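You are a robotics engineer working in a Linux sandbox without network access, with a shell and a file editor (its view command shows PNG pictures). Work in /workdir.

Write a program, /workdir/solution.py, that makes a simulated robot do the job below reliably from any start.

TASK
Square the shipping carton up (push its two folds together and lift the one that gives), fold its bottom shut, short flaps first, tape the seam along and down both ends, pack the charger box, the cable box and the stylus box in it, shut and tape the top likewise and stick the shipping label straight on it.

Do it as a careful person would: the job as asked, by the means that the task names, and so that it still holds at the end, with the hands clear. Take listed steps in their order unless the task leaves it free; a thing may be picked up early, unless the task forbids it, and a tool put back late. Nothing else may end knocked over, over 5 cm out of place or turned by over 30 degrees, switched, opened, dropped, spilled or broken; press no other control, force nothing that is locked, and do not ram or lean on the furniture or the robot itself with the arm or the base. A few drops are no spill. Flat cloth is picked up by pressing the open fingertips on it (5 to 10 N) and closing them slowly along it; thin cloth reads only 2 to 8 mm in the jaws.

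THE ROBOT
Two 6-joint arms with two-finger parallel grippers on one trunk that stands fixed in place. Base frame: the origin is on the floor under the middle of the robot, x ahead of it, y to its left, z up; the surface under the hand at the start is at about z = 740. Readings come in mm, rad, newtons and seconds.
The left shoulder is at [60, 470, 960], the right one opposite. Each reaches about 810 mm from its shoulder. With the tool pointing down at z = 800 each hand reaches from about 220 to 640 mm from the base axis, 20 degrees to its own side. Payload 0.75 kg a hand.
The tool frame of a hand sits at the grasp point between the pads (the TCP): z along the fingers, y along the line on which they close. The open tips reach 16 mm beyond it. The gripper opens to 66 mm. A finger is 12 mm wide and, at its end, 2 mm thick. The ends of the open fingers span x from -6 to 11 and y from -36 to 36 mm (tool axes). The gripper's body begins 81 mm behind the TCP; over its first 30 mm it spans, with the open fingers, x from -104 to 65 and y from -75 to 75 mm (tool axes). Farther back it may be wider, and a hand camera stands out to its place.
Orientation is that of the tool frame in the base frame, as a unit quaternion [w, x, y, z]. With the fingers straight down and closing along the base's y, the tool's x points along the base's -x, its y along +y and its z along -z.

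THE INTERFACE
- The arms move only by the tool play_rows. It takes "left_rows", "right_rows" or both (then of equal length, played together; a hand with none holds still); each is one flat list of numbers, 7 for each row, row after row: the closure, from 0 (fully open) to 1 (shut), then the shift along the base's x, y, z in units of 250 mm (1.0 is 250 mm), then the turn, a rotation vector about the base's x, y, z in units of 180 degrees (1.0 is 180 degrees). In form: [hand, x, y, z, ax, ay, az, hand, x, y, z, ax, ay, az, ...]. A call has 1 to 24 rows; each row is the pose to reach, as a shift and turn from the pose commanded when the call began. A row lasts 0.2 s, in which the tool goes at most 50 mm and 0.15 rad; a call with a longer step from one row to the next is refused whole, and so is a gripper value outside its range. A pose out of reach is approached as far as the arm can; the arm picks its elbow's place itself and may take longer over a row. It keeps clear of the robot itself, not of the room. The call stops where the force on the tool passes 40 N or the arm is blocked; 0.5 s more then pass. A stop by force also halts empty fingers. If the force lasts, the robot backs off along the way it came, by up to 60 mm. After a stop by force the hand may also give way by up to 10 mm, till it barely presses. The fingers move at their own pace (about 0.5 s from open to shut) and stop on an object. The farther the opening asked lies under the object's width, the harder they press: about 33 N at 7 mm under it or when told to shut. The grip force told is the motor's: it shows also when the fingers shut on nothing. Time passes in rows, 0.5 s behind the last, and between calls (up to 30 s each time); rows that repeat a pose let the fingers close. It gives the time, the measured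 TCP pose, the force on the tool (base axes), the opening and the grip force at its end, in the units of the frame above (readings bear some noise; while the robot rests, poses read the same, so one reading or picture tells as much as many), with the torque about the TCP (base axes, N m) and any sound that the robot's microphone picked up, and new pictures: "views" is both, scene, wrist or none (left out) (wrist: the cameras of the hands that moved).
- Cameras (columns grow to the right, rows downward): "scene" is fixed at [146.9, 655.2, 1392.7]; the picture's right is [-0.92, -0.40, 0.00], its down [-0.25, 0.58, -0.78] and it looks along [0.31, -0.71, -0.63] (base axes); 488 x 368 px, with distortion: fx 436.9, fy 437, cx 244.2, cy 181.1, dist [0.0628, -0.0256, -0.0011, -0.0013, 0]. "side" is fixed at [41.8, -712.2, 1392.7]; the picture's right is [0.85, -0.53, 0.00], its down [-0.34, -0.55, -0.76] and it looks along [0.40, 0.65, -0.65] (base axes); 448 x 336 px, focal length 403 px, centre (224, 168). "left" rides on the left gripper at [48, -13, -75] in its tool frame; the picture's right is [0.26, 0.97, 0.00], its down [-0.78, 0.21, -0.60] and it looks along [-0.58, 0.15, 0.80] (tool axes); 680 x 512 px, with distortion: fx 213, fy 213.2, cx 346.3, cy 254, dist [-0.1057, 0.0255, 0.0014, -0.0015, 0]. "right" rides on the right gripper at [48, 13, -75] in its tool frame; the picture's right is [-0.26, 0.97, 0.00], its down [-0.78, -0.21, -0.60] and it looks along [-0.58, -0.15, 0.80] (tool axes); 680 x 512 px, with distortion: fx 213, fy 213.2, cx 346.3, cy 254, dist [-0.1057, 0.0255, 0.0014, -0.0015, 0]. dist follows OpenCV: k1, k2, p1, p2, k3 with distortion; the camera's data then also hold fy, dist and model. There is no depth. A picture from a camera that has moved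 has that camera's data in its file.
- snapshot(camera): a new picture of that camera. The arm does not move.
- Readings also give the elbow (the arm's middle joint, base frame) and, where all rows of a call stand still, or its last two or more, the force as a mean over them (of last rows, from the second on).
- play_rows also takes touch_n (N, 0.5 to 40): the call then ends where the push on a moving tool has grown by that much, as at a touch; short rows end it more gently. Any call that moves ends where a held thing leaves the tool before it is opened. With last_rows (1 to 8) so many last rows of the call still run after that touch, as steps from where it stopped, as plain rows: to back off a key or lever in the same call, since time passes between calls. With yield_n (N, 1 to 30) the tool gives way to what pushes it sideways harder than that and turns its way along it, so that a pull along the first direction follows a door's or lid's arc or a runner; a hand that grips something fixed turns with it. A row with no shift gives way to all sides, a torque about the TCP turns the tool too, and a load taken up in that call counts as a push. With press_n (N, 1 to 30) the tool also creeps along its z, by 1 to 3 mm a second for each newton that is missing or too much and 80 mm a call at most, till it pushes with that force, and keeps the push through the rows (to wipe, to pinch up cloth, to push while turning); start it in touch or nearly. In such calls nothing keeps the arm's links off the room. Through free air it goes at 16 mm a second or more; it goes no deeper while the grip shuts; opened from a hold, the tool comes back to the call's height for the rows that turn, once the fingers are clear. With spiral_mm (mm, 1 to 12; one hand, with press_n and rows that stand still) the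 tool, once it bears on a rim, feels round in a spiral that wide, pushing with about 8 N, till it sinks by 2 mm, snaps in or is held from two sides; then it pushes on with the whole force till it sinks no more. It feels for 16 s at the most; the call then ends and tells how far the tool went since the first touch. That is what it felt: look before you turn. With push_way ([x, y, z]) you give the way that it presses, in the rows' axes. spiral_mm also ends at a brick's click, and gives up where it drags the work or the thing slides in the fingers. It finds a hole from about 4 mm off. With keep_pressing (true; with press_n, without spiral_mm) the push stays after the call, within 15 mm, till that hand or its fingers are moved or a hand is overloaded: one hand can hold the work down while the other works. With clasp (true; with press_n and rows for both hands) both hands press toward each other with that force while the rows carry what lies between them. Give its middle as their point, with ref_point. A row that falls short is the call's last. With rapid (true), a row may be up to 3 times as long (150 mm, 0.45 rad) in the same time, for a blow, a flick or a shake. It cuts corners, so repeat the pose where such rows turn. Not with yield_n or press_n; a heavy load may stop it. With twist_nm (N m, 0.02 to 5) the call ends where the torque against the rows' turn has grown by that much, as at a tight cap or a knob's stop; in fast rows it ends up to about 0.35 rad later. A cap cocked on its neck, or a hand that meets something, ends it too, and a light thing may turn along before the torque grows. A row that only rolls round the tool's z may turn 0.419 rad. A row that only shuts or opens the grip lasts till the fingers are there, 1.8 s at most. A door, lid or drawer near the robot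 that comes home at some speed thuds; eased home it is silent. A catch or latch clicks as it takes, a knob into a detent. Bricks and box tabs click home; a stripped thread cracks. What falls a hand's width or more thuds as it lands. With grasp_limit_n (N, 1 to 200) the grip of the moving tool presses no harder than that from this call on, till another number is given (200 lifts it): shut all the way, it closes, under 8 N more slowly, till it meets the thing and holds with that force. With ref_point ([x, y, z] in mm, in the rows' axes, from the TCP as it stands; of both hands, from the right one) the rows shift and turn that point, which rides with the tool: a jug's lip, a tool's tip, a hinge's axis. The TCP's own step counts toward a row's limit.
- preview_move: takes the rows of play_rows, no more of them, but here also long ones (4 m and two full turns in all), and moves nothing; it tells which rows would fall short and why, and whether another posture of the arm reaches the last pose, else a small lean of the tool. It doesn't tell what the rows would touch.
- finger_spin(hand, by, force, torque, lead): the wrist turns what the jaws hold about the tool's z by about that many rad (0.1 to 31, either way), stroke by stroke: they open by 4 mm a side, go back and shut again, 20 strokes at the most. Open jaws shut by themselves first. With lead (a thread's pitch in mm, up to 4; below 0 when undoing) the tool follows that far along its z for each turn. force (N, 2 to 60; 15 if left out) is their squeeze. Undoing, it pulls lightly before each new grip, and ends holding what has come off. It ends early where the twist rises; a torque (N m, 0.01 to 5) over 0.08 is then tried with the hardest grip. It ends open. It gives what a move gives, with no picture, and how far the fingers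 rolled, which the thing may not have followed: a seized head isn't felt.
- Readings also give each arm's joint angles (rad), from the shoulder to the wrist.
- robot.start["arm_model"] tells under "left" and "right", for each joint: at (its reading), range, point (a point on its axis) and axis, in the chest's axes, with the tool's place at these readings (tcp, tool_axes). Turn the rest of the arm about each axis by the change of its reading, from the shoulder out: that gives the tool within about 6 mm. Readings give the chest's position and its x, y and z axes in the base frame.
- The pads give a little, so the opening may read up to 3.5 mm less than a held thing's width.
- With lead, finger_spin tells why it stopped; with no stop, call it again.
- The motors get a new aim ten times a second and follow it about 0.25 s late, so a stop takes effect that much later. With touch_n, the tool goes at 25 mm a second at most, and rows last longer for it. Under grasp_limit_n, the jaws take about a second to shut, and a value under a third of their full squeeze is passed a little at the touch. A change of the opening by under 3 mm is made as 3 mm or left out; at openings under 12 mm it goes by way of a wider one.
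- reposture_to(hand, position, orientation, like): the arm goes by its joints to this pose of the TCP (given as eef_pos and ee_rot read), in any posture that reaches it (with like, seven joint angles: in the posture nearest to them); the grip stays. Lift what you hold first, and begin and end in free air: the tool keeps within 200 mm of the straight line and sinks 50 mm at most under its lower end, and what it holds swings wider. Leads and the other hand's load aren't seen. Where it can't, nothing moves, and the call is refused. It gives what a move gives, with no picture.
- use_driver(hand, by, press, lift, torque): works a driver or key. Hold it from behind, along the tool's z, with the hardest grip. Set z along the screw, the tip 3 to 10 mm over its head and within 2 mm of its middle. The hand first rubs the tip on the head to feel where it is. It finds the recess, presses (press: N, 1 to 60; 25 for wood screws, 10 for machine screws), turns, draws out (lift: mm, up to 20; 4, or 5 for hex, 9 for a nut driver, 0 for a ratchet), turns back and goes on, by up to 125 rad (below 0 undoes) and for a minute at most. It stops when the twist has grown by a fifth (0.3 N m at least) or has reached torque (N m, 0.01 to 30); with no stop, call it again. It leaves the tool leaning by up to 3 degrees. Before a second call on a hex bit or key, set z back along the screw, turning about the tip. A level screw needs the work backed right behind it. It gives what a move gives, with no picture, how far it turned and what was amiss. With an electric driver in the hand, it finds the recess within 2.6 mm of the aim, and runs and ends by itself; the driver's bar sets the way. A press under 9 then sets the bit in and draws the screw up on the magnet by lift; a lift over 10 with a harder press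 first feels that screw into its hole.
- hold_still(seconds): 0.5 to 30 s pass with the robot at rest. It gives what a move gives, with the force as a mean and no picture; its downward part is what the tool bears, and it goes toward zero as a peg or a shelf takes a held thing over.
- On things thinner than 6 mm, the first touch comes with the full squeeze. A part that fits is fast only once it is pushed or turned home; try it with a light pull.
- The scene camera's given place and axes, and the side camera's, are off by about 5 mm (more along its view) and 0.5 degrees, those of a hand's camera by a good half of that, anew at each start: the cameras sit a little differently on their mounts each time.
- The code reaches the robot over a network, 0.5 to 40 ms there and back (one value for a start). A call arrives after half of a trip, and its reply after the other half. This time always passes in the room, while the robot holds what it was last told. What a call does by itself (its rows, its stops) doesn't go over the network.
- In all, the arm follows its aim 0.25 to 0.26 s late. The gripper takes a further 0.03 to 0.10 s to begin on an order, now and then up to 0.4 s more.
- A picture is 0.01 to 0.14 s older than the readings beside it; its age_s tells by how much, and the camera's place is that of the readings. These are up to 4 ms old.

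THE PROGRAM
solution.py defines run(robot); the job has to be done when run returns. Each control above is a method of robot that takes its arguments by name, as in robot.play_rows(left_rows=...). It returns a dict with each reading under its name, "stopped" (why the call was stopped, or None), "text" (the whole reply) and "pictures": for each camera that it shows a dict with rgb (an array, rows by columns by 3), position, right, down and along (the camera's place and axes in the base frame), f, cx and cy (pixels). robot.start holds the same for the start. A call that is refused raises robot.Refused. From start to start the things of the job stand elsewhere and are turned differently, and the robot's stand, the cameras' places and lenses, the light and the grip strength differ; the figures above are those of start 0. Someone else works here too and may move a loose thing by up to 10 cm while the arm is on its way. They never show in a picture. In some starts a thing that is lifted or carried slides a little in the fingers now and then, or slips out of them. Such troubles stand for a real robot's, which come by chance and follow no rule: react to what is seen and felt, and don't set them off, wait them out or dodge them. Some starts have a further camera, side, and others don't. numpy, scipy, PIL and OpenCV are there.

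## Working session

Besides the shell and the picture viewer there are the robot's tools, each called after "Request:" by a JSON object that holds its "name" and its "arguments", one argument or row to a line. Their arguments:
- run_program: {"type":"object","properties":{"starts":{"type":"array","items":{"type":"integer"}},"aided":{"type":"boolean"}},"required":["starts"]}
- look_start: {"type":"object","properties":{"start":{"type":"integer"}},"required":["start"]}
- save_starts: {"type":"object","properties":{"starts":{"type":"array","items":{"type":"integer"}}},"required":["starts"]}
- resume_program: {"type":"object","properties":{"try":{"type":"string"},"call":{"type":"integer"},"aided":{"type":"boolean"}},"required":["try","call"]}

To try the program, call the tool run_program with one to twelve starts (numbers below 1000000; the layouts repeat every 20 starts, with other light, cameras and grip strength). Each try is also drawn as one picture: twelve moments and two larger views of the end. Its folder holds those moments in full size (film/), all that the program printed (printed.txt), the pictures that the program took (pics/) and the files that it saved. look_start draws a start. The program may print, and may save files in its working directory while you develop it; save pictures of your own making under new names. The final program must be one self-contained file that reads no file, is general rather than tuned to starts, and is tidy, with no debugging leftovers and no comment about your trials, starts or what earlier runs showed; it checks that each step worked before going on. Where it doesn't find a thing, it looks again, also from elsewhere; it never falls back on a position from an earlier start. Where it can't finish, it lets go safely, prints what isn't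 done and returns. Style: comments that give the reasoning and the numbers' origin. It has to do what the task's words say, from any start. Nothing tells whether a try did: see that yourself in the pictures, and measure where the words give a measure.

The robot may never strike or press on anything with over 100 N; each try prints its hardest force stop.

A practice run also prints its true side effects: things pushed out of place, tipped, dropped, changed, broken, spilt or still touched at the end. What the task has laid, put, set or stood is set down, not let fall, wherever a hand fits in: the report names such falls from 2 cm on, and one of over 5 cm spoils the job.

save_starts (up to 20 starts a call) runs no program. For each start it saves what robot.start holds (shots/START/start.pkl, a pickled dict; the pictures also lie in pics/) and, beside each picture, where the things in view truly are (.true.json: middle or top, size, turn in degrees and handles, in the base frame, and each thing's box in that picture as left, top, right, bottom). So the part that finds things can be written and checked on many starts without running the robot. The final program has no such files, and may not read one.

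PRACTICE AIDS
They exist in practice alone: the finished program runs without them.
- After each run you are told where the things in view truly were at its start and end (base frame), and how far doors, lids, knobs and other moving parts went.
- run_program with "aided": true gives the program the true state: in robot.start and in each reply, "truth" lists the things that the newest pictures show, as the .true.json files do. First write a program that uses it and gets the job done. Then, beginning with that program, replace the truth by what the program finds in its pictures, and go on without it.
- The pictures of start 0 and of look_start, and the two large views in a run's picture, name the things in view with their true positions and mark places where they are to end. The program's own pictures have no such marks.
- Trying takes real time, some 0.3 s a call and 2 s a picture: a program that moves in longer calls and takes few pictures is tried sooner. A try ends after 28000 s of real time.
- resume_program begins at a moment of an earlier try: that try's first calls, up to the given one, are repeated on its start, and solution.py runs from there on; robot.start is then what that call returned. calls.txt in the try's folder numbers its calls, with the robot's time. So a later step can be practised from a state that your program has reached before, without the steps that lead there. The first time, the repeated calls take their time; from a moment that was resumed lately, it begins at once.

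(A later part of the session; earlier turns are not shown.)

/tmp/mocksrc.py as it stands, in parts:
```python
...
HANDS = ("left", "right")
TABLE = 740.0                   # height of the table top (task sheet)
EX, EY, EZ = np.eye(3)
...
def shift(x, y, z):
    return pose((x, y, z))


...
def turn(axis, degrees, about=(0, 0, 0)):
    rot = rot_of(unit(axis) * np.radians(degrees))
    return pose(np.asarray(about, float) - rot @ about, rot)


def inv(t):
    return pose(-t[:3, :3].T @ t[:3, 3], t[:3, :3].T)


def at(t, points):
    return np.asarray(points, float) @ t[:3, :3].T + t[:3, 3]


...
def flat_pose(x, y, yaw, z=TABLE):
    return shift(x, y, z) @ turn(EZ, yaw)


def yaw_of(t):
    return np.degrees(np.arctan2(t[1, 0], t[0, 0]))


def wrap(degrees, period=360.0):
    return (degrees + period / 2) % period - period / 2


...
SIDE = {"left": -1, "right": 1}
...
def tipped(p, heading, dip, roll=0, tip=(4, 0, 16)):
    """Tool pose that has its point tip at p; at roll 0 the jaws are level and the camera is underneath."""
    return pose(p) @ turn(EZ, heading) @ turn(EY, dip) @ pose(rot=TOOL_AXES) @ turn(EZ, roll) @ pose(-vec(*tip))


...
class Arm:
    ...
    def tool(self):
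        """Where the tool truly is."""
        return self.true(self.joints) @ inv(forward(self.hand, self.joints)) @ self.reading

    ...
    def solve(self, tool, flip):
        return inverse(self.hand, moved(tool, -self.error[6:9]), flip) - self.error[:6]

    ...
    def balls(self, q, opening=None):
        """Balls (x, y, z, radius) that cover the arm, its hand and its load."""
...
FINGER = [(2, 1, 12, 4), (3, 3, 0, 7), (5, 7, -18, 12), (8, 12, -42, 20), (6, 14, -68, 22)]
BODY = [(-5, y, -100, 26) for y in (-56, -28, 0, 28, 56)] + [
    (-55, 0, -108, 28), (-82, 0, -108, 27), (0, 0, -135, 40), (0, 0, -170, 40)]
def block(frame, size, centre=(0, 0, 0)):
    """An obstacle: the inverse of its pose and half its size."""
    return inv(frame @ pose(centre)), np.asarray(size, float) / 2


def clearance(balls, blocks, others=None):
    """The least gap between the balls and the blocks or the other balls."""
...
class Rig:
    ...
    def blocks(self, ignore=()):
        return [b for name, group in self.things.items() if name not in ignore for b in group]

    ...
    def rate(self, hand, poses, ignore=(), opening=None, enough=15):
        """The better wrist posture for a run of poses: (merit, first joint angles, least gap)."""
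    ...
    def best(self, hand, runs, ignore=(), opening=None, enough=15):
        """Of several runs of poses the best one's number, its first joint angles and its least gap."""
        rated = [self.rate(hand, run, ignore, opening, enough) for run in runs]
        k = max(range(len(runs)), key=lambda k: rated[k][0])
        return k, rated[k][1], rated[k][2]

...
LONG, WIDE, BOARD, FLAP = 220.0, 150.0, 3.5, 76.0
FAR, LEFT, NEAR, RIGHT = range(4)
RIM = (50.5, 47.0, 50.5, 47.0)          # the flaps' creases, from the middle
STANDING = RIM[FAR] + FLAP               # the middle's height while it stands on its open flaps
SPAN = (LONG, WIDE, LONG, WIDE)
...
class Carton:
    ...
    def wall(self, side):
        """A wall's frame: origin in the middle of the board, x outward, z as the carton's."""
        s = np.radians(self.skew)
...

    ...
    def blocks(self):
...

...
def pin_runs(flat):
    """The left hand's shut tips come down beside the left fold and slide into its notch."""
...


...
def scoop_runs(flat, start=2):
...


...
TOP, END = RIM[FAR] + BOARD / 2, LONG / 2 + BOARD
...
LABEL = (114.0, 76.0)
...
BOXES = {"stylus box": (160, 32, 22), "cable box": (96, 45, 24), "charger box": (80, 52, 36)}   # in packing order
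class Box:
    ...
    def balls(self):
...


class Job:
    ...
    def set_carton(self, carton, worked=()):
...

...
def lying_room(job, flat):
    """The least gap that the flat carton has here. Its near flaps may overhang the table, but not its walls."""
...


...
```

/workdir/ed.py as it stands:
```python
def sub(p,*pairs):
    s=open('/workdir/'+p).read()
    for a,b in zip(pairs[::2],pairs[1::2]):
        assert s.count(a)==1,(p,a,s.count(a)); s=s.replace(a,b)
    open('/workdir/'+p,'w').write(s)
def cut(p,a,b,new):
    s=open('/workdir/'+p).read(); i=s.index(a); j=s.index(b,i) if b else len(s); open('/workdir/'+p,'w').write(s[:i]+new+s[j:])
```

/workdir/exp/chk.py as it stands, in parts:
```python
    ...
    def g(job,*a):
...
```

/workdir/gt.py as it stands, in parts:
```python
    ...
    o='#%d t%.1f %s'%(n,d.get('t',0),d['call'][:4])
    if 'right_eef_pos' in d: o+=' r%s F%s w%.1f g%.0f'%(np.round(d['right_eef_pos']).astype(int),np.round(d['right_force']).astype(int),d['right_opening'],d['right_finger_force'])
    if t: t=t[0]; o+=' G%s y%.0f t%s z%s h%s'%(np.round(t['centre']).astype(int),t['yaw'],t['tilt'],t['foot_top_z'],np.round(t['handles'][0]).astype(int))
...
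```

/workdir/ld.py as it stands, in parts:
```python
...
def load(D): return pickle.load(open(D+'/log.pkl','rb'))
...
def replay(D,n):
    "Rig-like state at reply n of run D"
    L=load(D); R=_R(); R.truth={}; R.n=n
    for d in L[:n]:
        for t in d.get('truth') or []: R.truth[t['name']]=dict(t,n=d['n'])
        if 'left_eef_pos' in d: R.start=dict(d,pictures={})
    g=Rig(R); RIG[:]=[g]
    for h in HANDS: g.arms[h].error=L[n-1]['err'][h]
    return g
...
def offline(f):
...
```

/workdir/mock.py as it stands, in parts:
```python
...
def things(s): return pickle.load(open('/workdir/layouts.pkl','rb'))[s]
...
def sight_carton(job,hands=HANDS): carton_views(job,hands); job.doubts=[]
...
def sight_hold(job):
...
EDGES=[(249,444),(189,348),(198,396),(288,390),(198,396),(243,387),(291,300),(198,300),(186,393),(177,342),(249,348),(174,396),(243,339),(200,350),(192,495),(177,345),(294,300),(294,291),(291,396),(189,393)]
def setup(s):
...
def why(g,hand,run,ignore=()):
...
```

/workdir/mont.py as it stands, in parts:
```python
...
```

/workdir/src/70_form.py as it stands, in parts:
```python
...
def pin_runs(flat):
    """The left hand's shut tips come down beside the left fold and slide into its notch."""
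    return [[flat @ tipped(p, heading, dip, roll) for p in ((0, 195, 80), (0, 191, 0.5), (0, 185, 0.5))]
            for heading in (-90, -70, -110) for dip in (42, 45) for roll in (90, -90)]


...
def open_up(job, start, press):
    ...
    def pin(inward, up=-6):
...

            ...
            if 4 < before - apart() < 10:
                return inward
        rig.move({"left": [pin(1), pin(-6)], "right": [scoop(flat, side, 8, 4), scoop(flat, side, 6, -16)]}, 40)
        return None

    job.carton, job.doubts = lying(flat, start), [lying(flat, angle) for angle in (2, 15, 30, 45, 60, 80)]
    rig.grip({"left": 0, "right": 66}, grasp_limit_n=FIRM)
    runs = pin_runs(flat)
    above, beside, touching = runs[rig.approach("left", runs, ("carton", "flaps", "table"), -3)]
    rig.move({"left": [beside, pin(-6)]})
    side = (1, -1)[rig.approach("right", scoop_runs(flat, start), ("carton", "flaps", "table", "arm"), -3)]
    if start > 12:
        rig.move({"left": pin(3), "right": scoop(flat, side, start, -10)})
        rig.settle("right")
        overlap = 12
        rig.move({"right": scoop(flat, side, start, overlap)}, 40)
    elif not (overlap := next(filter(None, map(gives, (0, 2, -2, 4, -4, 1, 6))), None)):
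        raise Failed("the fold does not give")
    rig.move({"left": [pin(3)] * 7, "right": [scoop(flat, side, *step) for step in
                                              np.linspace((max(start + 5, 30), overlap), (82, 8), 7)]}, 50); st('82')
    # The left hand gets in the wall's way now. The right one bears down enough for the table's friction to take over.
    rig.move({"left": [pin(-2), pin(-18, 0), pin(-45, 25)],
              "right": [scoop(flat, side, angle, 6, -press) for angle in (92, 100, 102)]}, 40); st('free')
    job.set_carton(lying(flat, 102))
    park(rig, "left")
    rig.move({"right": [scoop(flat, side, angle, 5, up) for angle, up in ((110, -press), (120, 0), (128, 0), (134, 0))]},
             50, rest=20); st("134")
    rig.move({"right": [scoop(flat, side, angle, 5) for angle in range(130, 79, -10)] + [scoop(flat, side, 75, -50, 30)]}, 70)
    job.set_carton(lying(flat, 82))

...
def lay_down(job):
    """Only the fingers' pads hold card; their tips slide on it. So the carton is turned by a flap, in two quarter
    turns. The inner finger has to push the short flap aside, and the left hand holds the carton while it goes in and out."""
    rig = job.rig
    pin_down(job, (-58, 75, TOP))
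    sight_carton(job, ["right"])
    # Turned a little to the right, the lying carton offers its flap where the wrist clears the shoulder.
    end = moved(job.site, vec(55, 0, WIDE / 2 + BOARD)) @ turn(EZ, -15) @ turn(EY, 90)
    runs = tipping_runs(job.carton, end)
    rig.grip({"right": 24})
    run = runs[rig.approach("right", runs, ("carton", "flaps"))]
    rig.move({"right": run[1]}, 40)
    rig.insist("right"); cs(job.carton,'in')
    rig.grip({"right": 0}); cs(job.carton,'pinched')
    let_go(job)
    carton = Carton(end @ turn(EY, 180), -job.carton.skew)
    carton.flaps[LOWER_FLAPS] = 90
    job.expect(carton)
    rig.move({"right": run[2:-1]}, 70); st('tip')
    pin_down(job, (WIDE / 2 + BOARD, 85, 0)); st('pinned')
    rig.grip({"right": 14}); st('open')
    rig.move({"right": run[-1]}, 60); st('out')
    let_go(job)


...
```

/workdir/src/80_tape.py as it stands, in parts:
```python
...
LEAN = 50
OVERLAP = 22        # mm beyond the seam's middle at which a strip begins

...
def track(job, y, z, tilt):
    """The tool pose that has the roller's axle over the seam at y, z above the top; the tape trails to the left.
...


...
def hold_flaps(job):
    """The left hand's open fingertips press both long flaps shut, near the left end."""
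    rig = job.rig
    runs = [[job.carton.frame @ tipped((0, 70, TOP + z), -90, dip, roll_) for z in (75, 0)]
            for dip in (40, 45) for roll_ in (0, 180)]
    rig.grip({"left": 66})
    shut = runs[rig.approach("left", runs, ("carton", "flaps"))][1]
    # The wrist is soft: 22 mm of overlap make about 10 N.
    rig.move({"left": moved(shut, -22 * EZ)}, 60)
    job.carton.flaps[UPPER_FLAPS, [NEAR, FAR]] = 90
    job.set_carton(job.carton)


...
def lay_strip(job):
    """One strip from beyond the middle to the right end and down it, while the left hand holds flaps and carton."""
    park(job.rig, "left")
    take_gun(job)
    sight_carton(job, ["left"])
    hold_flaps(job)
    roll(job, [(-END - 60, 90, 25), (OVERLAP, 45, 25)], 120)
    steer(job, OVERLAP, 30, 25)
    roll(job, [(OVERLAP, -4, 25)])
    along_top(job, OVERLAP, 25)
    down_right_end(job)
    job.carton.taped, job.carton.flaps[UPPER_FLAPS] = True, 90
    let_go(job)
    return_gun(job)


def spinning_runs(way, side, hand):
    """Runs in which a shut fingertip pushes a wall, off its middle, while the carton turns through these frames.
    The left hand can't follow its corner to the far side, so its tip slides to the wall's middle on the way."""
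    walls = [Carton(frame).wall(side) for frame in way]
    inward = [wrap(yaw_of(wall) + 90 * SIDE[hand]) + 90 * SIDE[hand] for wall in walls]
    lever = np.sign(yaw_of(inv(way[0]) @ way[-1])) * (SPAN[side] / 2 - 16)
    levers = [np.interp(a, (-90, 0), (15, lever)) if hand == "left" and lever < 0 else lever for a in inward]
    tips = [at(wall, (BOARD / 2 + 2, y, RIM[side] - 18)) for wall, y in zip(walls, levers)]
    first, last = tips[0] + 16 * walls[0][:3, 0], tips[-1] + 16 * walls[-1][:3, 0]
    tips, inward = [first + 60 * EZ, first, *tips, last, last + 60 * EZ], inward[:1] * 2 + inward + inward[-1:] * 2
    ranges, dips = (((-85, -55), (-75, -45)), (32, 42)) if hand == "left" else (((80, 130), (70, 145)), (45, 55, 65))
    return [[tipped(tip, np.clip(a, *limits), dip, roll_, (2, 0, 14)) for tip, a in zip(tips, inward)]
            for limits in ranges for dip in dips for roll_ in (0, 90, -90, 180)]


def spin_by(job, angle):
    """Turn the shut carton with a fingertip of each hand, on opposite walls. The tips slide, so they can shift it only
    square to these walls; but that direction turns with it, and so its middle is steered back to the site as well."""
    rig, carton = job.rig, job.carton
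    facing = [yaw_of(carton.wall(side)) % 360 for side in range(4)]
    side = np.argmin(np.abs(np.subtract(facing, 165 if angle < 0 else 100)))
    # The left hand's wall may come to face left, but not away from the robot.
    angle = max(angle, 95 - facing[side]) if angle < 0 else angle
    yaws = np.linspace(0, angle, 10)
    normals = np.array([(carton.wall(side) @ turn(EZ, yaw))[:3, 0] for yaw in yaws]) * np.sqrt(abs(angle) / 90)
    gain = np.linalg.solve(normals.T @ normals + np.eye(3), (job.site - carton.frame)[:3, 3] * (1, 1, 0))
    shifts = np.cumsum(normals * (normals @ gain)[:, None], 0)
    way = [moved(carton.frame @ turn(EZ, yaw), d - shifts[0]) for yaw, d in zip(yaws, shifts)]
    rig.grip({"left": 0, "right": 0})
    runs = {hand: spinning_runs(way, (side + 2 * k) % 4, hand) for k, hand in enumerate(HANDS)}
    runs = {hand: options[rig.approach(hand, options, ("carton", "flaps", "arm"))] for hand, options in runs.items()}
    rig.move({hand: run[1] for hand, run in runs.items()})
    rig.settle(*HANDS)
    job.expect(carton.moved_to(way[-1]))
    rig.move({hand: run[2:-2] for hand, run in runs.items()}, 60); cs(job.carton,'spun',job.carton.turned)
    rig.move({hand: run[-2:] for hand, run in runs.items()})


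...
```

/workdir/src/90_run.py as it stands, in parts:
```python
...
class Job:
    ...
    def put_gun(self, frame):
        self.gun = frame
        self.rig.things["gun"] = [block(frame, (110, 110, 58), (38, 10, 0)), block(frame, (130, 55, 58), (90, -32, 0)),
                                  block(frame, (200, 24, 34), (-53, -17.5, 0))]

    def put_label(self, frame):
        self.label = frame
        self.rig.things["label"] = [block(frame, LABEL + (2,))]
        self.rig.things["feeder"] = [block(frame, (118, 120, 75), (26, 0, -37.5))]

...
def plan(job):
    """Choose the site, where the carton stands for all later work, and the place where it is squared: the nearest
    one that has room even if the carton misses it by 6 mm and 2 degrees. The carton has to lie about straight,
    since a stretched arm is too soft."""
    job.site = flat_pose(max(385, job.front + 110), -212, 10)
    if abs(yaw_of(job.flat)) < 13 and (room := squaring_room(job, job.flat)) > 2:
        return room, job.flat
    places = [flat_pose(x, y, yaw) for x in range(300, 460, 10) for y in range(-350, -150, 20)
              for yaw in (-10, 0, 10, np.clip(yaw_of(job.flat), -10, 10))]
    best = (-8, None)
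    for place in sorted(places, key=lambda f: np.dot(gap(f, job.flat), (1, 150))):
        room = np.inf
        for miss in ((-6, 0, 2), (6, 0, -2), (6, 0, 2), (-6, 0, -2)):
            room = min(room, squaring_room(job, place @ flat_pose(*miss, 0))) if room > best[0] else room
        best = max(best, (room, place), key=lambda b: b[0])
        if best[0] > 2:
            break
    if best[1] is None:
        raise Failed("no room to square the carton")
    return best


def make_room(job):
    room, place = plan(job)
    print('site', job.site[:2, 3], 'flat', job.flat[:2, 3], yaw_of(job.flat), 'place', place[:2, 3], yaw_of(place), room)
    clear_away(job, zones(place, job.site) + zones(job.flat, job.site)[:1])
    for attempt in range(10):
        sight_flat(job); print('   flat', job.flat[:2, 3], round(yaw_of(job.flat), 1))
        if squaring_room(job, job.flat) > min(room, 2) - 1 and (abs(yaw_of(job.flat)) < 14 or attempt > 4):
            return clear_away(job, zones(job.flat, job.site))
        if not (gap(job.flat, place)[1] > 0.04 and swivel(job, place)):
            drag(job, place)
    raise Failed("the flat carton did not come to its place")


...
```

```bash
cd /workdir && cat > /tmp/s1.py <<'E'
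import sys; sys.path.insert(0,'/workdir')
from mock import *
def runs(way,side,hand,opts):
    walls=[Carton(f).wall(side) for f in way]
    inward=[wrap(yaw_of(w)+90*SIDE[hand])+90*SIDE[hand] for w in walls]
    lever=-(SPAN[side]/2-16); levers=[np.interp(a,(-90,0),(15,lever)) if hand=='left' else lever for a in inward]
    tips=[at(w,(BOARD/2+2,y,RIM[side]-15)) for w,y in zip(walls,levers)]
    first,last=tips[0]+12*walls[0][:3,0],tips[-1]+12*walls[-1][:3,0]
    tips,inward=[first+50*EZ,first,*tips,last,last+50*EZ],inward[:1]*2+inward+inward[-1:]*2
    span=(-90,0) if hand=='left' else (90,180)
    return [[tipped(t,np.interp(a,span,(h1,h0)),np.interp(a,span,(d1,d0)),r,(2,0,14)) for t,a in zip(tips,inward)] for h0,h1,d0,d1,r in opts]
O={'left':list(itertools.product((-55,-42,-30),(-85,),(45,55,62),(35,42),(0,90,-90,180))),'right':list(itertools.product((105,120,140,170),(90,),(45,58,70),(55,),(0,90,-90,180)))}
L={s:np.array(things(s)['leaflet']['centre'][:2]) for s in range(20)}; print({s:(int(L[s][0]-max(385,EDGES[s][0]+110)),int(L[s][1])) for s in L})
R={}
for s in (0,6,9,11,15):
    job=setup(s); g=job.rig; job.site=flat_pose(max(385,job.front+110),-212,10)
    for b in BOXES: g.things.pop(b)
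    for side,y0 in ((NEAR,10),(RIGHT,-80)):
        c=Carton(flat_pose(*job.site[:2,3],y0,TABLE+TOP)); c.flaps[:]=90; job.set_carton(c)
        way=[c.frame@turn(EZ,a) for a in np.linspace(0,-90,7)]
        for k,h in enumerate(HANDS):
            g.arms[h].opening=0
            for o,r in zip(O[h],runs(way,(side+2*k)%4,h,O[h])):
                R.setdefault((h,o),[]).append(g.rate(h,r,('carton','flaps','arm'))[2])
                if s==0 and side==NEAR:
                    F=np.array([(x,s_*y,z,r_) for s_ in(-1,1) for x,y,z,r_ in FINGER[1:]]+BODY)
                    R[h,o].insert(0,clearance(np.c_[at(r[2],F[:,:3]),F[:,3]],g.things['carton']+g.things['flaps']))
for h in HANDS:
    for k in sorted([k for k in R if k[0]==h],key=lambda k:-min(min(R[k][1:]),12)-R[k][0])[:7]: print(k,np.round(np.maximum(R[k],-99)))
E
python3 /tmp/s1.py
```

```text
{0: (387, -196), 1: (264, -342), 2: (339, -250), 3: (371, -244), 4: (339, -250), 5: (387, -308), 6: (423, -350), 7: (377, -284), 8: (248, -243), 9: (250, -385), 10: (397, -228), 11: (237, -259), 12: (389, -300), 13: (389, -250), 14: (319, -155), 15: (289, -300), 16: (420, -350), 17: (420, -350), 18: (423, -250), 19: (251, -259)}
('left', (-42, -85, 55, 42, -90)) [-1. 33. 25. 42. 26. 26. 25. 32. 21. 30. 25.]
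('left', (-55, -85, 55, 42, -90)) [-2. 44. 27. 55. 34. 25. 24. 32. 21. 29. 27.]
('left', (-42, -85, 55, 35, 0)) [-2. 29. 19. 39. 21. 28. 19. 29. 13. 29. 19.]
('left', (-42, -85, 55, 42, 0)) [-2. 29. 19. 39. 21. 29. 19. 29. 19. 29. 19.]
('left', (-42, -85, 55, 42, 90)) [-2. 30. 24. 36. 25. 30. 24. 30. 21. 30. 24.]
('left', (-55, -85, 62, 42, -90)) [-2. 57. 38. 68. 48. 27. 25. 34. 23. 30. 30.]
('left', (-55, -85, 55, 42, 90)) [-4. 37. 25. 47. 29. 30. 25. 33. 21. 36. 25.]
('right', (140, 90, 70, 55, 0)) [ -4.  75.  82.  85.  82.  31.   6.  13. -13.  62.  34.]
('right', (105, 90, 70, 55, -90)) [ -4.  42.  81.  58.  81.  31.   5.  12. -14.  42.  35.]
('right', (120, 90, 58, 55, -90)) [ -2.  45.  81.  61.  81.  14. -12.  -5. -20.  45.  18.]
('right', (120, 90, 70, 55, -90)) [ -3.  44.  81.  60.  81.  26.   1.   7. -19.  44.  30.]
('right', (120, 90, 70, 55, 0)) [ -6.  73.  82.  85.  82.  28.   3.   9. -18.  59.  31.]
('right', (105, 90, 70, 55, 0)) [ -7.  71.  82.  85.  82.  29.   4.  10. -16.  61.  33.]
('right', (105, 90, 45, 55, -90)) [ -3.  43.  72.  59.  81.  12. -13.  -5. -21.  43.  19.]
```

```bash
cd /workdir && sed -i "s/^O={.*/O={'left':[(-42,-85,55,42,-90)],'right':list(itertools.product((110,140,175),(90,),(70,78,86),(55,70),(0,90,-90,180)))}/; s/^L={.*//; s/for s in (0,6,9,11,15)/for s in (6,8,9,11,19)/; s/\[:7\]/[:9]/; s/-R\[k\]\[0\])/-R[k][0]*.5)/" /tmp/s1.py && python3 /tmp/s1.py
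```

```text
('left', (-42, -85, 55, 42, -90)) [42. 26. 33. 25. 26. 25. 32. 21. 33. 25.]
('right', (140, 90, 86, 70, 0)) [86. 82. 48. 19. 55. 30. 37. 10. 50. 23.]
('right', (140, 90, 86, 55, 0)) [85. 82. 48. 19. 55. 30. 37. 10. 50. 23.]
('right', (140, 90, 78, 70, 0)) [86. 82. 37.  7. 43. 18. 25. -1. 38. 12.]
('right', (140, 90, 78, 55, 0)) [85. 82. 37.  7. 43. 18. 25. -1. 38. 12.]
('right', (110, 90, 86, 70, 0)) [86. 82. 34.  4. 42. 17. 22. -4. 35.  9.]
('right', (110, 90, 86, 55, 0)) [85. 82. 34.  4. 42. 17. 22. -4. 35.  9.]
('right', (175, 90, 86, 70, 0)) [86. 82. 33.  4. 38. 13. 20. -7. 33.  6.]
('right', (175, 90, 86, 55, 0)) [85. 82. 33.  4. 38. 13. 20. -7. 33.  6.]
('right', (140, 90, 86, 70, 90)) [85. 82. 27. -2. 37. 11. 18. -9. 31.  4.]
```

```bash
cd /workdir && cat > /tmp/e.py <<'E'
import sys; sys.path.insert(0,'/workdir')
from ed import *
cut('src/80_tape.py','def spinning_runs(','def spin_by(','''def spinning_runs(way, side, hand):
    """Runs in which a shut fingertip pushes a wall, off its middle, while the carton turns through these frames.
    The left hand can't follow its corner to the far side, so its tip slides to the wall's middle on the way."""
    lever, steps = np.sign(yaw_of(inv(way[0]) @ way[-1])) * (SPAN[side] / 2 - 16), []
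    for frame, out, up in [(way[0], 14, 50), (way[0], 14, 0), *((f, 0, 0) for f in way), (way[-1], 14, 0), (way[-1], 14, 50)]:
        wall = Carton(frame).wall(side)
        # Along the robot's x the hands stand steeper, to keep clear of its platform and of the leaflet.
        across = np.clip(wrap(yaw_of(wall) + 90 * SIDE[hand]) / 90, 0, 1)
        heading, dip = (-85 + 43 * across, 42 + 13 * across) if hand == "left" else (90 + 50 * across, 60 + 26 * across)
        y = 15 + (lever - 15) * across if hand == "left" and lever < 0 else lever
        steps.append((at(wall, (BOARD / 2 + 2 + out, y, RIM[side] - 14 + up)), heading, dip))
    return [[tipped(*step, roll_, (2, 0, 14)) for step in steps] for roll_ in (0, 90, -90, 180)]


''')
E
python3 /tmp/e.py; cat > /tmp/s2.py <<'E'
import sys; sys.path.insert(0,'/workdir')
from mock import *
job=setup(0); g=job.rig; job.site=flat_pose(385,-212,10)
c=Carton(flat_pose(385,-212,10,TABLE+STANDING)); c.flaps[0]=90; job.set_carton(c); sight_hold(job); hold_flaps(job)
a=g.arms['right']; L=g.arms['left']; B=L.balls(L.q); a.opening=22
for y,z,t in((0,-4,25),(22,45,25),(22,30,25),(22,-4,25),(22,45,32),(22,-4,32),(14,30,25)):
    A=a.balls(a.solve(track(job,y,z,t),False)); D=np.linalg.norm(A[:,None,:3]-B[:,:3],axis=2)-A[:,3:]-B[:,3]; i,j=np.unravel_index(D.argmin(),D.shape); print(y,z,t,D.min().round(),i,j,at(inv(c.frame),A[i,:3]).round(),A[i,3],at(inv(c.frame),B[j,:3]).round(),B[j,3])
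E
python3 /tmp/s2.py; ./mk20 | sed 's/"standing it up [0-9] right [^"]*", //'| cut -c1-200
```

```text
   approach left 0 of 4 gap 165 [ 1.   0.7  1.   0.5  0.7 -0.6]
0 -4 25 13.0 20 16 [ -0.  10. 168.] 60.0 [  0. 110. 176.] 27.0
22 45 25 0.0 20 16 [  0.  32. 217.] 60.0 [  0. 110. 176.] 27.0
22 30 25 -5.0 20 16 [  0.  32. 202.] 60.0 [  0. 110. 176.] 27.0
22 -4 25 -9.0 20 16 [ -0.  32. 168.] 60.0 [  0. 110. 176.] 27.0
22 45 32 14.0 20 16 [ -0.  18. 217.] 60.0 [  0. 110. 176.] 27.0
22 -4 32 5.0 20 16 [ -0.  18. 168.] 60.0 [  0. 110. 176.] 27.0
14 30 25 2.0 20 16 [  0.  24. 202.] 60.0 [  0. 110. 176.] 27.0
0 12s ok ["taping the bottom -9 right ['lay_strip:35', 'lay_strip:2135', 'roll:2074']", "taping the top -22 right ['lay_strip:35', 'lay_strip:2135', 'roll:2074']"]
1 12s ok ["taping the bottom -9 right ['lay_strip:35', 'lay_strip:2135', 'roll:2074']", "packing 7 right ['pack:1510', 'carry:1434', 'robot']", "taping the top -22 right ['lay_strip:35', 'lay_strip
2 16s ok ["taping the bottom -9 right ['lay_strip:35', 'lay_strip:2135', 'roll:2074']", "taping the top -22 right ['lay_strip:35', 'lay_strip:2135', 'roll:2074']"]
3 11s ok ["taping the bottom -9 right ['lay_strip:35', 'lay_strip:2135', 'roll:2074']", "taping the top -9 right ['lay_strip:35', 'lay_strip:2135', 'roll:2074']"]
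4 13s ok ["taping the bottom -9 right ['lay_strip:35', 'lay_strip:2135', 'roll:2074']", "taping the top -22 right ['lay_strip:35', 'lay_strip:2135', 'roll:2074']"]
5 11s ok ["taping the bottom -9 right ['lay_strip:35', 'lay_strip:2135', 'roll:2074']", "taping the top -22 right ['lay_strip:35', 'lay_strip:2135', 'roll:2074']"]
6 14s ok ["taping the bottom -9 right ['lay_strip:35', 'lay_strip:2135', 'roll:2074']", "taping the top -9 right ['lay_strip:35', 'lay_strip:2135', 'roll:2074']"]
7 15s ok ["taping the bottom -9 right ['lay_strip:35', 'lay_strip:2135', 'roll:2074']", "taping the top -22 right ['lay_strip:35', 'lay_strip:2135', 'roll:2074']"]
8 12s ok ["taping the bottom -9 right ['lay_strip:35', 'lay_strip:2135', 'roll:2074']", "packing -2 left ['pack:1510', 'put_aside:1476', 'carry:1434', 'robot']", "taping the top -22 right ['lay_str
9 16s ok ["taping the bottom -9 right ['lay_strip:35', 'lay_strip:2135', 'roll:2074']", "packing 7 right ['pack:1510', 'carry:1434', 'robot']", "taping the top -22 right ['lay_strip:35', 'lay_strip
10 14s ok ["taping the bottom -9 right ['lay_strip:35', 'lay_strip:2135', 'roll:2074']", "taping the top -22 right ['lay_strip:35', 'lay_strip:2135', 'roll:2074']"]
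11 13s ok ["taping the bottom -9 right ['lay_strip:35', 'lay_strip:2135', 'roll:2074']", "taping the top -22 right ['lay_strip:35', 'lay_strip:2135', 'roll:2074']"]
12 13s ok ["taping the bottom -9 right ['lay_strip:35', 'lay_strip:2135', 'roll:2074']", "taping the top -22 right ['lay_strip:35', 'lay_strip:2135', 'roll:2074']"]
13 12s ok ["taping the bottom -9 right ['lay_strip:35', 'lay_strip:2135', 'roll:2074']", "taping the top -22 right ['lay_strip:35', 'lay_strip:2135', 'roll:2074']"]
14 10s ok ["taping the bottom -9 right ['lay_strip:35', 'lay_strip:2135', 'roll:2074']", "taping the top -22 right ['lay_strip:35', 'lay_strip:2135', 'roll:2074']"]
15 14s ok ["squaring the carton 1 left ['clear_away:1485', 'put_aside:1476', 'carry:1434', 'robot']", "taping the bottom -9 right ['lay_strip:35', 'lay_strip:2135', 'roll:2074']", "packing 7 right 
16 11s ok ["taping the bottom -9 right ['lay_strip:35', 'lay_strip:2135', 'roll:2074']", "taping the top -9 right ['lay_strip:35', 'lay_strip:2135', 'roll:2074']"]
17 13s ok ["taping the bottom -9 right ['lay_strip:35', 'lay_strip:2135', 'roll:2074']", "taping the top -9 right ['lay_strip:35', 'lay_strip:2135', 'roll:2074']"]
18 9s ok ["taping the bottom -9 right ['lay_strip:35', 'lay_strip:2135', 'roll:2074']", "taping the top -9 right ['lay_strip:35', 'lay_strip:2135', 'roll:2074']"]
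19 12s ok ["taping the bottom -9 right ['lay_strip:35', 'lay_strip:2135', 'roll:2074']", "packing 7 right ['pack:1510', 'carry:1434', 'robot']", "taping the top -22 right ['lay_strip:35', 'lay_stri
```

```bash
cd /workdir && sed -i 's/(OVERLAP, 45, 25)/(OVERLAP, 45, 36)/; s/steer(job, OVERLAP, 30, 25)/steer(job, OVERLAP, 30, 36)/; s/(OVERLAP, -4, 25)/(OVERLAP, -4, 36)/; s/along_top(job, OVERLAP, 25)/along_top(job, OVERLAP, 36)/; s/tipped((0, 70, TOP + z), -90, dip, roll_)/tipped((0, 80, TOP + z), -90, dip, roll_)/; s/^OVERLAP = 22 /OVERLAP = 20 /' src/80_tape.py && python3 mock.py 0 7 13 | cut -c1-250 && ./go 12
```

```text
0 10s ok ["standing it up 8 right ['stand_up:1688', 'robot']"]
7 15s ok ["standing it up 8 right ['stand_up:1688', 'robot']"]
13 12s ok ["standing it up 8 right ['stand_up:1688', 'robot']"]
```

```bash
cd /workdir && cat src/85_label.py; grep -n -i "label" runs/090_start7/out.txt | cut -c1-200 | head; grep -i "label" runs/090_start7/printed.txt | head -5 | cut -c1-300
```

```text
# ------------------------------------------------------------------ the label
# Its frame: origin in its middle, x along its length from the end that overhangs the feeder.

LABEL = (114.0, 76.0)
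PINCH = 15 - LABEL[0] / 2


LABEL_PLACE = -34           # on the near flap, as the leaflet shows it, and 5 mm inside the carton's edge


def label_runs(job, heading, dip, roll_):
    """The left hand's ways: in at the overhanging end and off the feeder; and down on the near flap. Hanging, the
    label's far end is 75 mm ahead of the fingers and 60 mm below; lying, it is 99 mm ahead."""
    hand = tipped((0, 0, 0), heading, dip, roll_, (2, 0, 14))
    back = unit(hand[:3, 2] * (1, 1, 0))
    taking = [job.label @ pose(p) @ hand for p in (PINCH * EX - 35 * back, PINCH * EX, (PINCH - 25, 0, 35), (PINCH - 25, 0, 130))]
    laying = [job.carton.frame @ shift(LABEL_PLACE, y, TOP + z) @ turn(EZ, -90) @ turn(EY, steeper + 20 - dip) @ hand
              for y, z, steeper in ((20, 100, 0), (20, 75, 0), (22, 55, 0), (30, 40, 0), (38, 25, 2), (42, 14, 6))]
    return taking, laying + [moved(laying[-1], job.carton.frame[:3, :3] @ d) for d in ((0, 58, 0), (0, 78, 56))]


def label_way(job):
    """The pinch (heading, dip, roll) that suits both ends, and the joint angles at which each of them begins.
    The flatter the fingers, the less they bend the label; near the robot's platform they have to be steep."""
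    best = (-np.inf, None)
    for way in itertools.product((0, -15, 15, -30), (20, 30, 42, 54), (90, -90)):
        rated = [job.rig.rate("left", run, ("label", "carton", "flaps"), enough=6) for run in label_runs(job, *way)]
        if min(room for _, _, room in rated) > 0:
            (merit, take, _), (merit_, lay, _) = rated
            best = max(best, (merit + merit_ - 0.5 * way[1] - 0.1 * abs(way[0]) - np.abs(take - lay).sum(), (way, take, lay)),
                       key=lambda b: b[0])
    if best[1] is None:
        raise Failed("the left hand does not get at the label")
    return best[1]


def stick_label(job):
    """Pinch the overhanging end, draw the label off, and lay it along the near flap, the drooping end first."""
    rig, left = job.rig, job.rig.arms["left"]
    park(rig, "right")
    sight_label(job)
    rig.grip({"left": 20}, grasp_limit_n=FIRM)
    way, take, lay = label_way(job); print('   label way', way)
    rig.travel("left", take)
    rig.settle("left")
    sight_label(job, False)
    taking, laying = label_runs(job, *way)
    rig.move({"left": taking[:2]}, 40)
    rig.settle("left")
    rig.grip({"left": 0})
    rig.move({"left": taking[2:]}, 60)
    del rig.things["label"]
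    left.load = np.c_[at(inv(taking[1]) @ job.label, [(PINCH + 45, 0, -30)]), 55]
    rig.travel("left", lay)
    left.load = NO_LOAD
    sight_held_label(job)
    rig.move({"left": laying[1]}, 40)
    rig.settle("left")
    for k in range(2, 6):
        rig.move({"left": laying[k]}, 40); watch_label(job, k)
    # The glue holds on to the lower finger, so the right hand pins the label while that is drawn out.
    presses = [[job.carton.frame @ tipped((LABEL_PLACE, y, TOP + z), 90, dip, roll_) for y in (-35, -45, -15, 15, 45) for z in (30, 0, 30)]
               for dip in (60, 70) for roll_ in (0, 180)]
    rig.grip({"right": 44})
    press = presses[rig.approach("right", [press[:3] for press in presses], ("carton", "flaps"))]
    press = [moved(tool, -8 * EZ * (k % 3 == 1)) for k, tool in enumerate(press)]
    rig.move({"right": press[1]}, 50); watch_label(job, 'pinned')
    rig.grip({"left": 8})
    rig.move({"left": laying[6:]}, 30); watch_label(job, 'off')
    park(rig, "left")
    rig.move({"right": press[2:]}, 60); watch_label(job, 'pressed')
    sight_carton(job)
5:   label share 0.55
```

```bash
cd /workdir && cat > hist.py <<'E'
import sys
from ld import *
# hist.py RUN name : when a thing moved
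L=load(sys.argv[1]); p=None
for d in L:
    for t in d.get('truth') or []:
        if t['name']==sys.argv[2] and (p is None or np.linalg.norm(np.subtract(t['centre'],p['centre']))>4 or abs(wrap(t['yaw']-p['yaw']))>4):
            print('#%d'%d['n'],t['centre'],t['yaw'],t['tilt'],'l',d.get('left_eef_pos'),'r',d.get('right_eef_pos')); p=t
E
python3 hist.py runs/090_start7 'shipping label' | head; python3 hist.py runs/090_start7 'label feeder' | head -5; python3 - <<'E'
import pickle
T=pickle.load(open('/workdir/layouts.pkl','rb'))
for s in range(20): print(s,[int(x) for x in T[s]['shipping label']['centre']],T[s]['shipping label']['yaw'],end=' | ')
E
```

```text
#1 [488.0, -12.0, 815.0] -98.0 0 l [288.8, -16.9, 998.2] r [330.6, -269.1, 1084.4]
#171 [490.0, -12.0, 828.0] -98.0 0 l [405.7, -104.7, 781.4] r [371.4, -337.4, 928.6]
#172 [496.0, 52.0, 804.0] -174.0 69 l [343.3, 336.1, 1097.3] r [371.3, -336.9, 928.7]
#1 [514.0, -15.0, 777.0] -98.0 0 l [288.8, -16.9, 998.2] r [330.6, -269.1, 1084.4]
0 [585, 111, 815] -67.0 | 1 [526, 45, 815] -124.0 | 2 [485, 95, 815] -90.0 | 3 [624, 64, 815] -88.0 | 4 [485, 95, 815] -90.0 | 5 [597, 64, 815] -62.0 | 6 [585, -5, 815] -90.0 | 7 [488, -12, 815] -98.0 | 8 [470, 54, 815] -70.0 | 9 [423, 35, 815] -84.0 | 10 [562, 55, 815] -85.0 | 11 [335, 88, 815] -89.0 | 12 [535, 45, 815] -90.0 | 13 [535, 95, 815] -90.0 | 14 [526, 179, 815] -107.0 | 15 [435, 45, 815] -90.0 | 16 [574, 62, 815] -90.0 | 17 [585, -5, 815] -90.0 | 18 [585, 95, 815] -90.0 | 19 [523, 117, 815] -60.0 | 
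```

```bash
cd /workdir && grep -n "site\|flat \[" runs/090_start7/out.txt | head -5 | cut -c1-160; cat > /tmp/s3.py <<'E'
import sys; sys.path.insert(0,'/workdir')
from ld import *
D='/workdir/runs/090_start7'; job=offline(D+'/state_182.pkl'); B=job.rig.things['label']; L=load(D); print(job.label[:3,3],yaw_of(job.label))
for n in range(160,173):
    d=L[n-1]
    if 'left_eef_pos' not in d: continue
    g=replay(D,n); a=g.arms['left']; a.opening=0; b=a.balls(a.joints); c=[clearance(b[i:i+1],B) for i in range(len(b))]; i=np.argmin(c)
    t=[t['centre'] for t in d.get('truth') or [] if t['name']=='shipping label']
    print(n,a.tool[:3,3].round(),a.tool[:3,2],'%.0f'%c[i],i,b[i].round(),t)
E
python3 /tmp/s3.py
```

```text
13:site [ 385. -212.] flat [ 429.9 -342. ] 15.211162376273947 place [ 350. -350.] -10.0 3.362230990373714
26:   flat [ 430.1 -341.8] 15.3
31:   flat [ 439.2 -320. ] -23.6
36:   flat [ 422.5 -312.3] -11.5
41:   flat [ 363.8 -345.8] -15.1
[489.2  -9.7 815. ] -6.958180663024497
160 [ 392. -149.  751.] [ 0.1 -0.7 -0.7] 18 19 [428. -76. 798.  21.] [[488.0, -12.0, 815.0]]
161 [ 392. -149.  751.] [ 0.1 -0.7 -0.7] 18 19 [428. -76. 798.  21.] [[488.0, -12.0, 815.0]]
162 [ 393. -153.  751.] [ 0.1 -0.7 -0.7] 22 19 [429. -81. 799.  21.] [[488.0, -12.0, 815.0]]
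163 [ 395. -154.  751.] [ 0.1 -0.7 -0.7] 21 17 [378. -60. 845.  40.] [[488.0, -12.0, 815.0]]
164 [ 399. -152.  751.] [ 0.1 -0.7 -0.7] 17 17 [382. -58. 846.  40.] [[488.0, -12.0, 815.0]]
165 [ 404. -150.  751.] [ 0.1 -0.7 -0.7] 14 17 [386. -56. 846.  40.] [[488.0, -12.0, 815.0]]
166 [ 407. -148.  751.] [ 0.1 -0.7 -0.7] 11 17 [389. -54. 845.  40.] [[488.0, -12.0, 815.0]]
167 [ 408. -147.  751.] [ 0.1 -0.7 -0.7] 10 17 [390. -54. 846.  40.] [[488.0, -12.0, 815.0]]
168 [ 408. -147.  751.] [ 0.1 -0.7 -0.7] 10 17 [390. -54. 847.  40.] [[488.0, -12.0, 815.0]]
169 [ 408. -147.  751.] [ 0.1 -0.7 -0.7] 10 17 [390. -54. 847.  40.] [[488.0, -12.0, 815.0]]
170 [ 402. -150.  751.] [ 0.1 -0.7 -0.7] 15 17 [385. -56. 846.  40.] [[488.0, -12.0, 815.0]]
171 [ 396. -108.  774.] [ 0.1 -0.7 -0.7] -17 19 [434. -35. 820.  21.] [[490.0, -12.0, 828.0]]
172 [ 342.  342. 1094.] [ 0.1 -0.1 -1. ] 412 0 [ 342.  341. 1082.    4.] [[496.0, 52.0, 804.0]]
```

```bash
cd /workdir && cat > /tmp/e.py <<'E'
import sys; sys.path.insert(0,'/workdir')
from ed import *
sub('src/70_form.py','''come down beside the left fold and slide into its notch."""
    return [[flat @ tipped(p, heading, dip, roll) for p in ((0, 195, 80), (0, 191, 0.5), (0, 185, 0.5))]
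''','''come down beside the left fold, slide into its notch, and later draw back from it."""
    return [[flat @ tipped(p, heading, dip, roll) for p in ((0, 195, 80), (0, 191, 0.5), (0, 185, 0.5), (0, 203, 0.5), (0, 230, 25))]
''','above, beside, touching = runs[','_, beside, touching, *away = runs[','[pin(-2), pin(-18, 0), pin(-45, 25)]','[pin(-2), *away]')
sub('src/90_run.py','''        self.rig.things["label"] = [block(frame, LABEL + (2,))]
''','''        # Its glue takes hold of anything that brushes it, so it gets a margin, and nothing may pass under its free end.
        self.rig.things["label"] = [block(frame, (LABEL[0] + 20, LABEL[1] + 20, 85), (0, 0, -32.5))]
''')
E
python3 /tmp/e.py; ./mk20 | sed 's/"standing it up [0-9] right [^"]*",\? \?//'| cut -c1-200; grep -h "^site" /tmp/mock{0..19}.txt | cut -c1-130 | awk '{print NR-1,$0}' | sed 's/\.[0-9]\{3,\}//g; s/site.*flat//' | paste - - | cut -c1-200
```

```text
0 10s ok []
1 10s ok ["packing 7 right ['pack:1510', 'carry:1434', 'robot']"]
2 17s ok []
3 10s ok []
4 13s ok []
5 13s ok []
6 13s ok []
7 4s squaring the carton: Failed('the left hand has no room') in ['square', 'open_up', 'approach'] []
8 2s squaring the carton: Failed('no room to square the carton') in ['square', 'make_room', 'plan'] []
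9 18s ok ["packing 7 right ['pack:1510', 'carry:1434', 'robot']", "labelling 3 left ['robot']"]
10 15s ok []
11 18s ok []
12 16s ok []
13 12s ok []
14 12s ok []
15 23s ok ["squaring the carton 1 left ['clear_away:1485', 'put_aside:1476', 'carry:1434', 'robot']", "packing 7 right ['pack:1510', 'carry:1434', 'robot']", "labelling 4 left ['robot']"]
16 12s ok []
17 18s ok []
18 10s ok []
19 14s ok ["packing 7 right ['pack:1510', 'carry:1434', 'robot']"]
0  [ 372.4 -184. ] -2 place [ 372.4 -184. ] -2 7	1  [ 319.7 -298. ] -1 place [ 319.7 -298. ] -1 7
2  [ 383.2 -283.8] 3 place [ 340. -270.] 3 2	3  [ 427.9 -250. ] -19.0 place [ 430. -270.] -10.0 3
4  [ 375. -249.] 0.0 place [ 350. -270.] 0.0 2	5  [ 462.9 -249.1] 22 place [ 420. -230.] 10.0 4
6  [ 475. -349.] 0.0 place [ 400. -350.] 0.0 3	7  [ 427.2 -343.5] 14 place [ 310. -350.] -10.0 -2
8  [ 336.3 -312.6] -6 place [ 310. -350.] -10.0 -4	9  [ 465.5 -224.1] 37 place [ 400. -250.] 10.0 2
10  [ 315.4 -314.4] 12 place [ 320. -350.] -10.0 5	11  [ 442.2 -330.9] -10 place [ 370. -330.] -10.0 2
12  [ 425. -249.] 0.0 place [ 400. -270.] 0.0 2	13  [ 421.4 -165. ] -2 place [ 380. -170.] -2 2
14  [ 372.1 -329.4] -18.0 place [ 310. -350.] -10.0 -2	15  [ 484.7 -350.3] -7 place [ 450. -310.] 0.0 5
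16  [ 475. -349.] 0.0 place [ 420. -270.] 10.0 2	17  [ 475. -249.] 0.0 place [ 450. -270.] 0.0 2
18  [ 401. -206.] 0.0 place [ 360. -250.] 0.0 6	
```

```bash
cd /workdir && cat > /tmp/e.py <<'E'
import sys; sys.path.insert(0,'/workdir')
from ed import *
sub('src/70_form.py','(0, 203, 0.5), (0, 230, 25))','(0, 205, 5))','*away = runs','away = runs','[pin(-2), *away]','[pin(-2), away, away]','for heading in (-90, -70, -110) for dip in (42, 45)','for heading in (-90, -75, -60, -110) for dip in (42, 46)')
sub('src/90_run.py','(LABEL[0] + 20, LABEL[1] + 20, 85), (0, 0, -32.5)','(LABEL[0] + 14, LABEL[1] + 14, 82), (0, 0, -34)','range(-350, -150, 20)','range(-390, -150, 20)')
E
python3 /tmp/e.py; ./mk20 | sed 's/"standing it up [0-9] right [^"]*",\? \?//; s/"packing 7[^"]*",\? \?//'| grep -v 'ok \[\]' | cut -c1-200; for s in 7 8 14; do grep -h "^site" /tmp/mock$s.txt | cut -c1-130; done
```

```text
8 3s squaring the carton: Failed('the left hand has no room') in ['square', 'open_up', 'approach'] []
9 22s ok ["labelling 3 left ['robot']"]
15 16s ok ["squaring the carton 1 left ['clear_away:1485', 'put_aside:1476', 'carry:1434', 'robot']", "labelling 4 left ['robot']"]
site [ 385. -212.] flat [ 427.2 -343.5] 14.999999999999996 place [ 370. -370.] 0.0 4.040348286560402
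site [ 385. -212.] flat [ 348.3 -228.1] 25.0 place [ 340. -290.] -10.0 -5.641537574907375
site [ 385. -212.] flat [ 421.4 -165. ] -2.0000000000000027 place [ 380. -170.] -2.0000000000000027 2.9108933277937012
```

```bash
cd /workdir && cat > /tmp/s4.py <<'E'
import sys; sys.path.insert(0,'/workdir')
from mock import *
job=setup(8); g=job.rig; job.site=flat_pose(385,-212,10); skip=("carton","table","arm",*BOXES); print(job.gun[:2,3],yaw_of(job.gun),job.label[:2,3],yaw_of(job.label))
for p in ((340,-290,-10),(340,-290,0),(350,-250,-10),(360,-310,-10),(340,-330,-10),(320,-310,-10),(380,-300,0)):
    f=flat_pose(*p); g.arms['left'].opening=0
    swing=at(f,[(x,y,z) for x in (-117,117) for y in (-35,100,185,280) for z in (60,110,150)])
    print(p,'lying %.0f swing %.0f'%(lying_room(job,f),clearance(np.c_[swing,np.full(len(swing),10)],g.blocks(skip))),max(why(g,'left',r,skip)+(i,) for i,r in enumerate(pin_runs(f)))[1:],'%.0f'%g.best('left',pin_runs(f),skip,0)[2],max(why(g,'right',r,skip) for r in scoop_runs(f))[1])
E
python3 /tmp/s4.py
```

```text
[ 348.9 -582.3] 32.0 [470.  54.] 20.000000000000004
(340, -290, -10) lying 14 swing 25 ('j5 0.25@6 w0.16 label 8@6/7', 10) 8 j2 0.62@3 w0.66 gun -0@3/20
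(340, -290, 0) lying 29 swing -9 ('j1 0.32@5 w0.18 robot 33@6/7', 6) 31 j2 0.78@3 w0.73 gun -20@3/20
(350, -250, -10) lying 25 swing -9 ('j1 0.35@5 w0.19 label -15@6/7', 8) -15 j3 0.37@19 w0.60 gun 20@3/20
(360, -310, -10) lying 11 swing 14 ('j1 0.15@5 w0.47 label -1@6/7', 6) -3 j2 0.71@3 w0.70 gun -24@3/20
(340, -330, -10) lying -7 swing 34 ('j1 0.18@5 w0.14 label 24@6/7', 8) 26 j2 0.68@3 w0.68 gun -12@3/20
(320, -310, -10) lying -13 swing 14 ('j1 0.26@5 w0.10 label 34@6/7', 8) 34 j2 0.58@3 w0.64 gun 4@3/20
(380, -300, 0) lying -0 swing 9 ('j1 0.26@5 w0.02 label 21@6/7', 8) 0 j5 -0.24@19 w0.79 gun -30@3/20
```

```bash
cd /workdir && cat > /tmp/e.py <<'E'
import sys; sys.path.insert(0,'/workdir')
from ed import *
cut('src/90_run.py','''        self.rig.things["gun"] = [block(frame, (110, 110''','''    def put_label(''','''        roll_ = [block(frame @ shift(38, 10, 0) @ turn(EZ, yaw), (106, 44, 58)) for yaw in (0, 45, 90, 135)]
        self.rig.things["gun"] = roll_ + [block(frame, (130, 45, 58), (90, -37, 0)), block(frame, (200, 24, 34), (-53, -17.5, 0))]

''')
sub('src/90_run.py','''> min(room, 2) - 1 and''','''> np.clip(room, -1, 2) - 1 and''')
E
python3 /tmp/e.py; python3 /tmp/s4.py | cut -c1-170 | sed -n 2,4p; python3 mock.py 8 7 | cut -c1-200;  grep -h "^site" /tmp/mock8.txt | cut -c1-130
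```

```text
(340, -290, -10) lying 19 swing 25 ('j5 0.25@6 w0.16 label 8@6/7', 10) 8 j2 0.62@3 w0.66 gun 14@3/20
(340, -290, 0) lying 31 swing -9 ('j1 0.32@5 w0.18 robot 33@6/7', 6) 31 j2 0.78@3 w0.73 gun -18@3/20
(350, -250, -10) lying 25 swing -9 ('j1 0.35@5 w0.19 label -15@6/7', 8) -15 j3 0.37@19 w0.60 gun 22@3/20
8 13s ok ["standing it up 8 right ['stand_up:1688', 'robot']", "packing -2 left ['pack:1510', 'put_aside:1476', 'carry:1434', 'robot']"]
7 14s ok ["standing it up 7 right ['stand_up:1688', 'robot']"]
site [ 385. -212.] flat [ 348.3 -228.1] 25.0 place [ 330. -290.] -10.0 2.796822611982634
```

```bash
cd /workdir && cat > /tmp/e.py <<'E'
import sys; sys.path.insert(0,'/workdir')
from ed import *
sub('src/70_form.py','''    sight_carton(job, ["right"])
''','''    # The press may have shifted it; but the hand hides much, so the earlier sighting may have to do.
    with contextlib.suppress(Failed):
        sight_carton(job, ["right"])
''')
E
python3 /tmp/e.py; ./go 12
```

```text
(no output)
```

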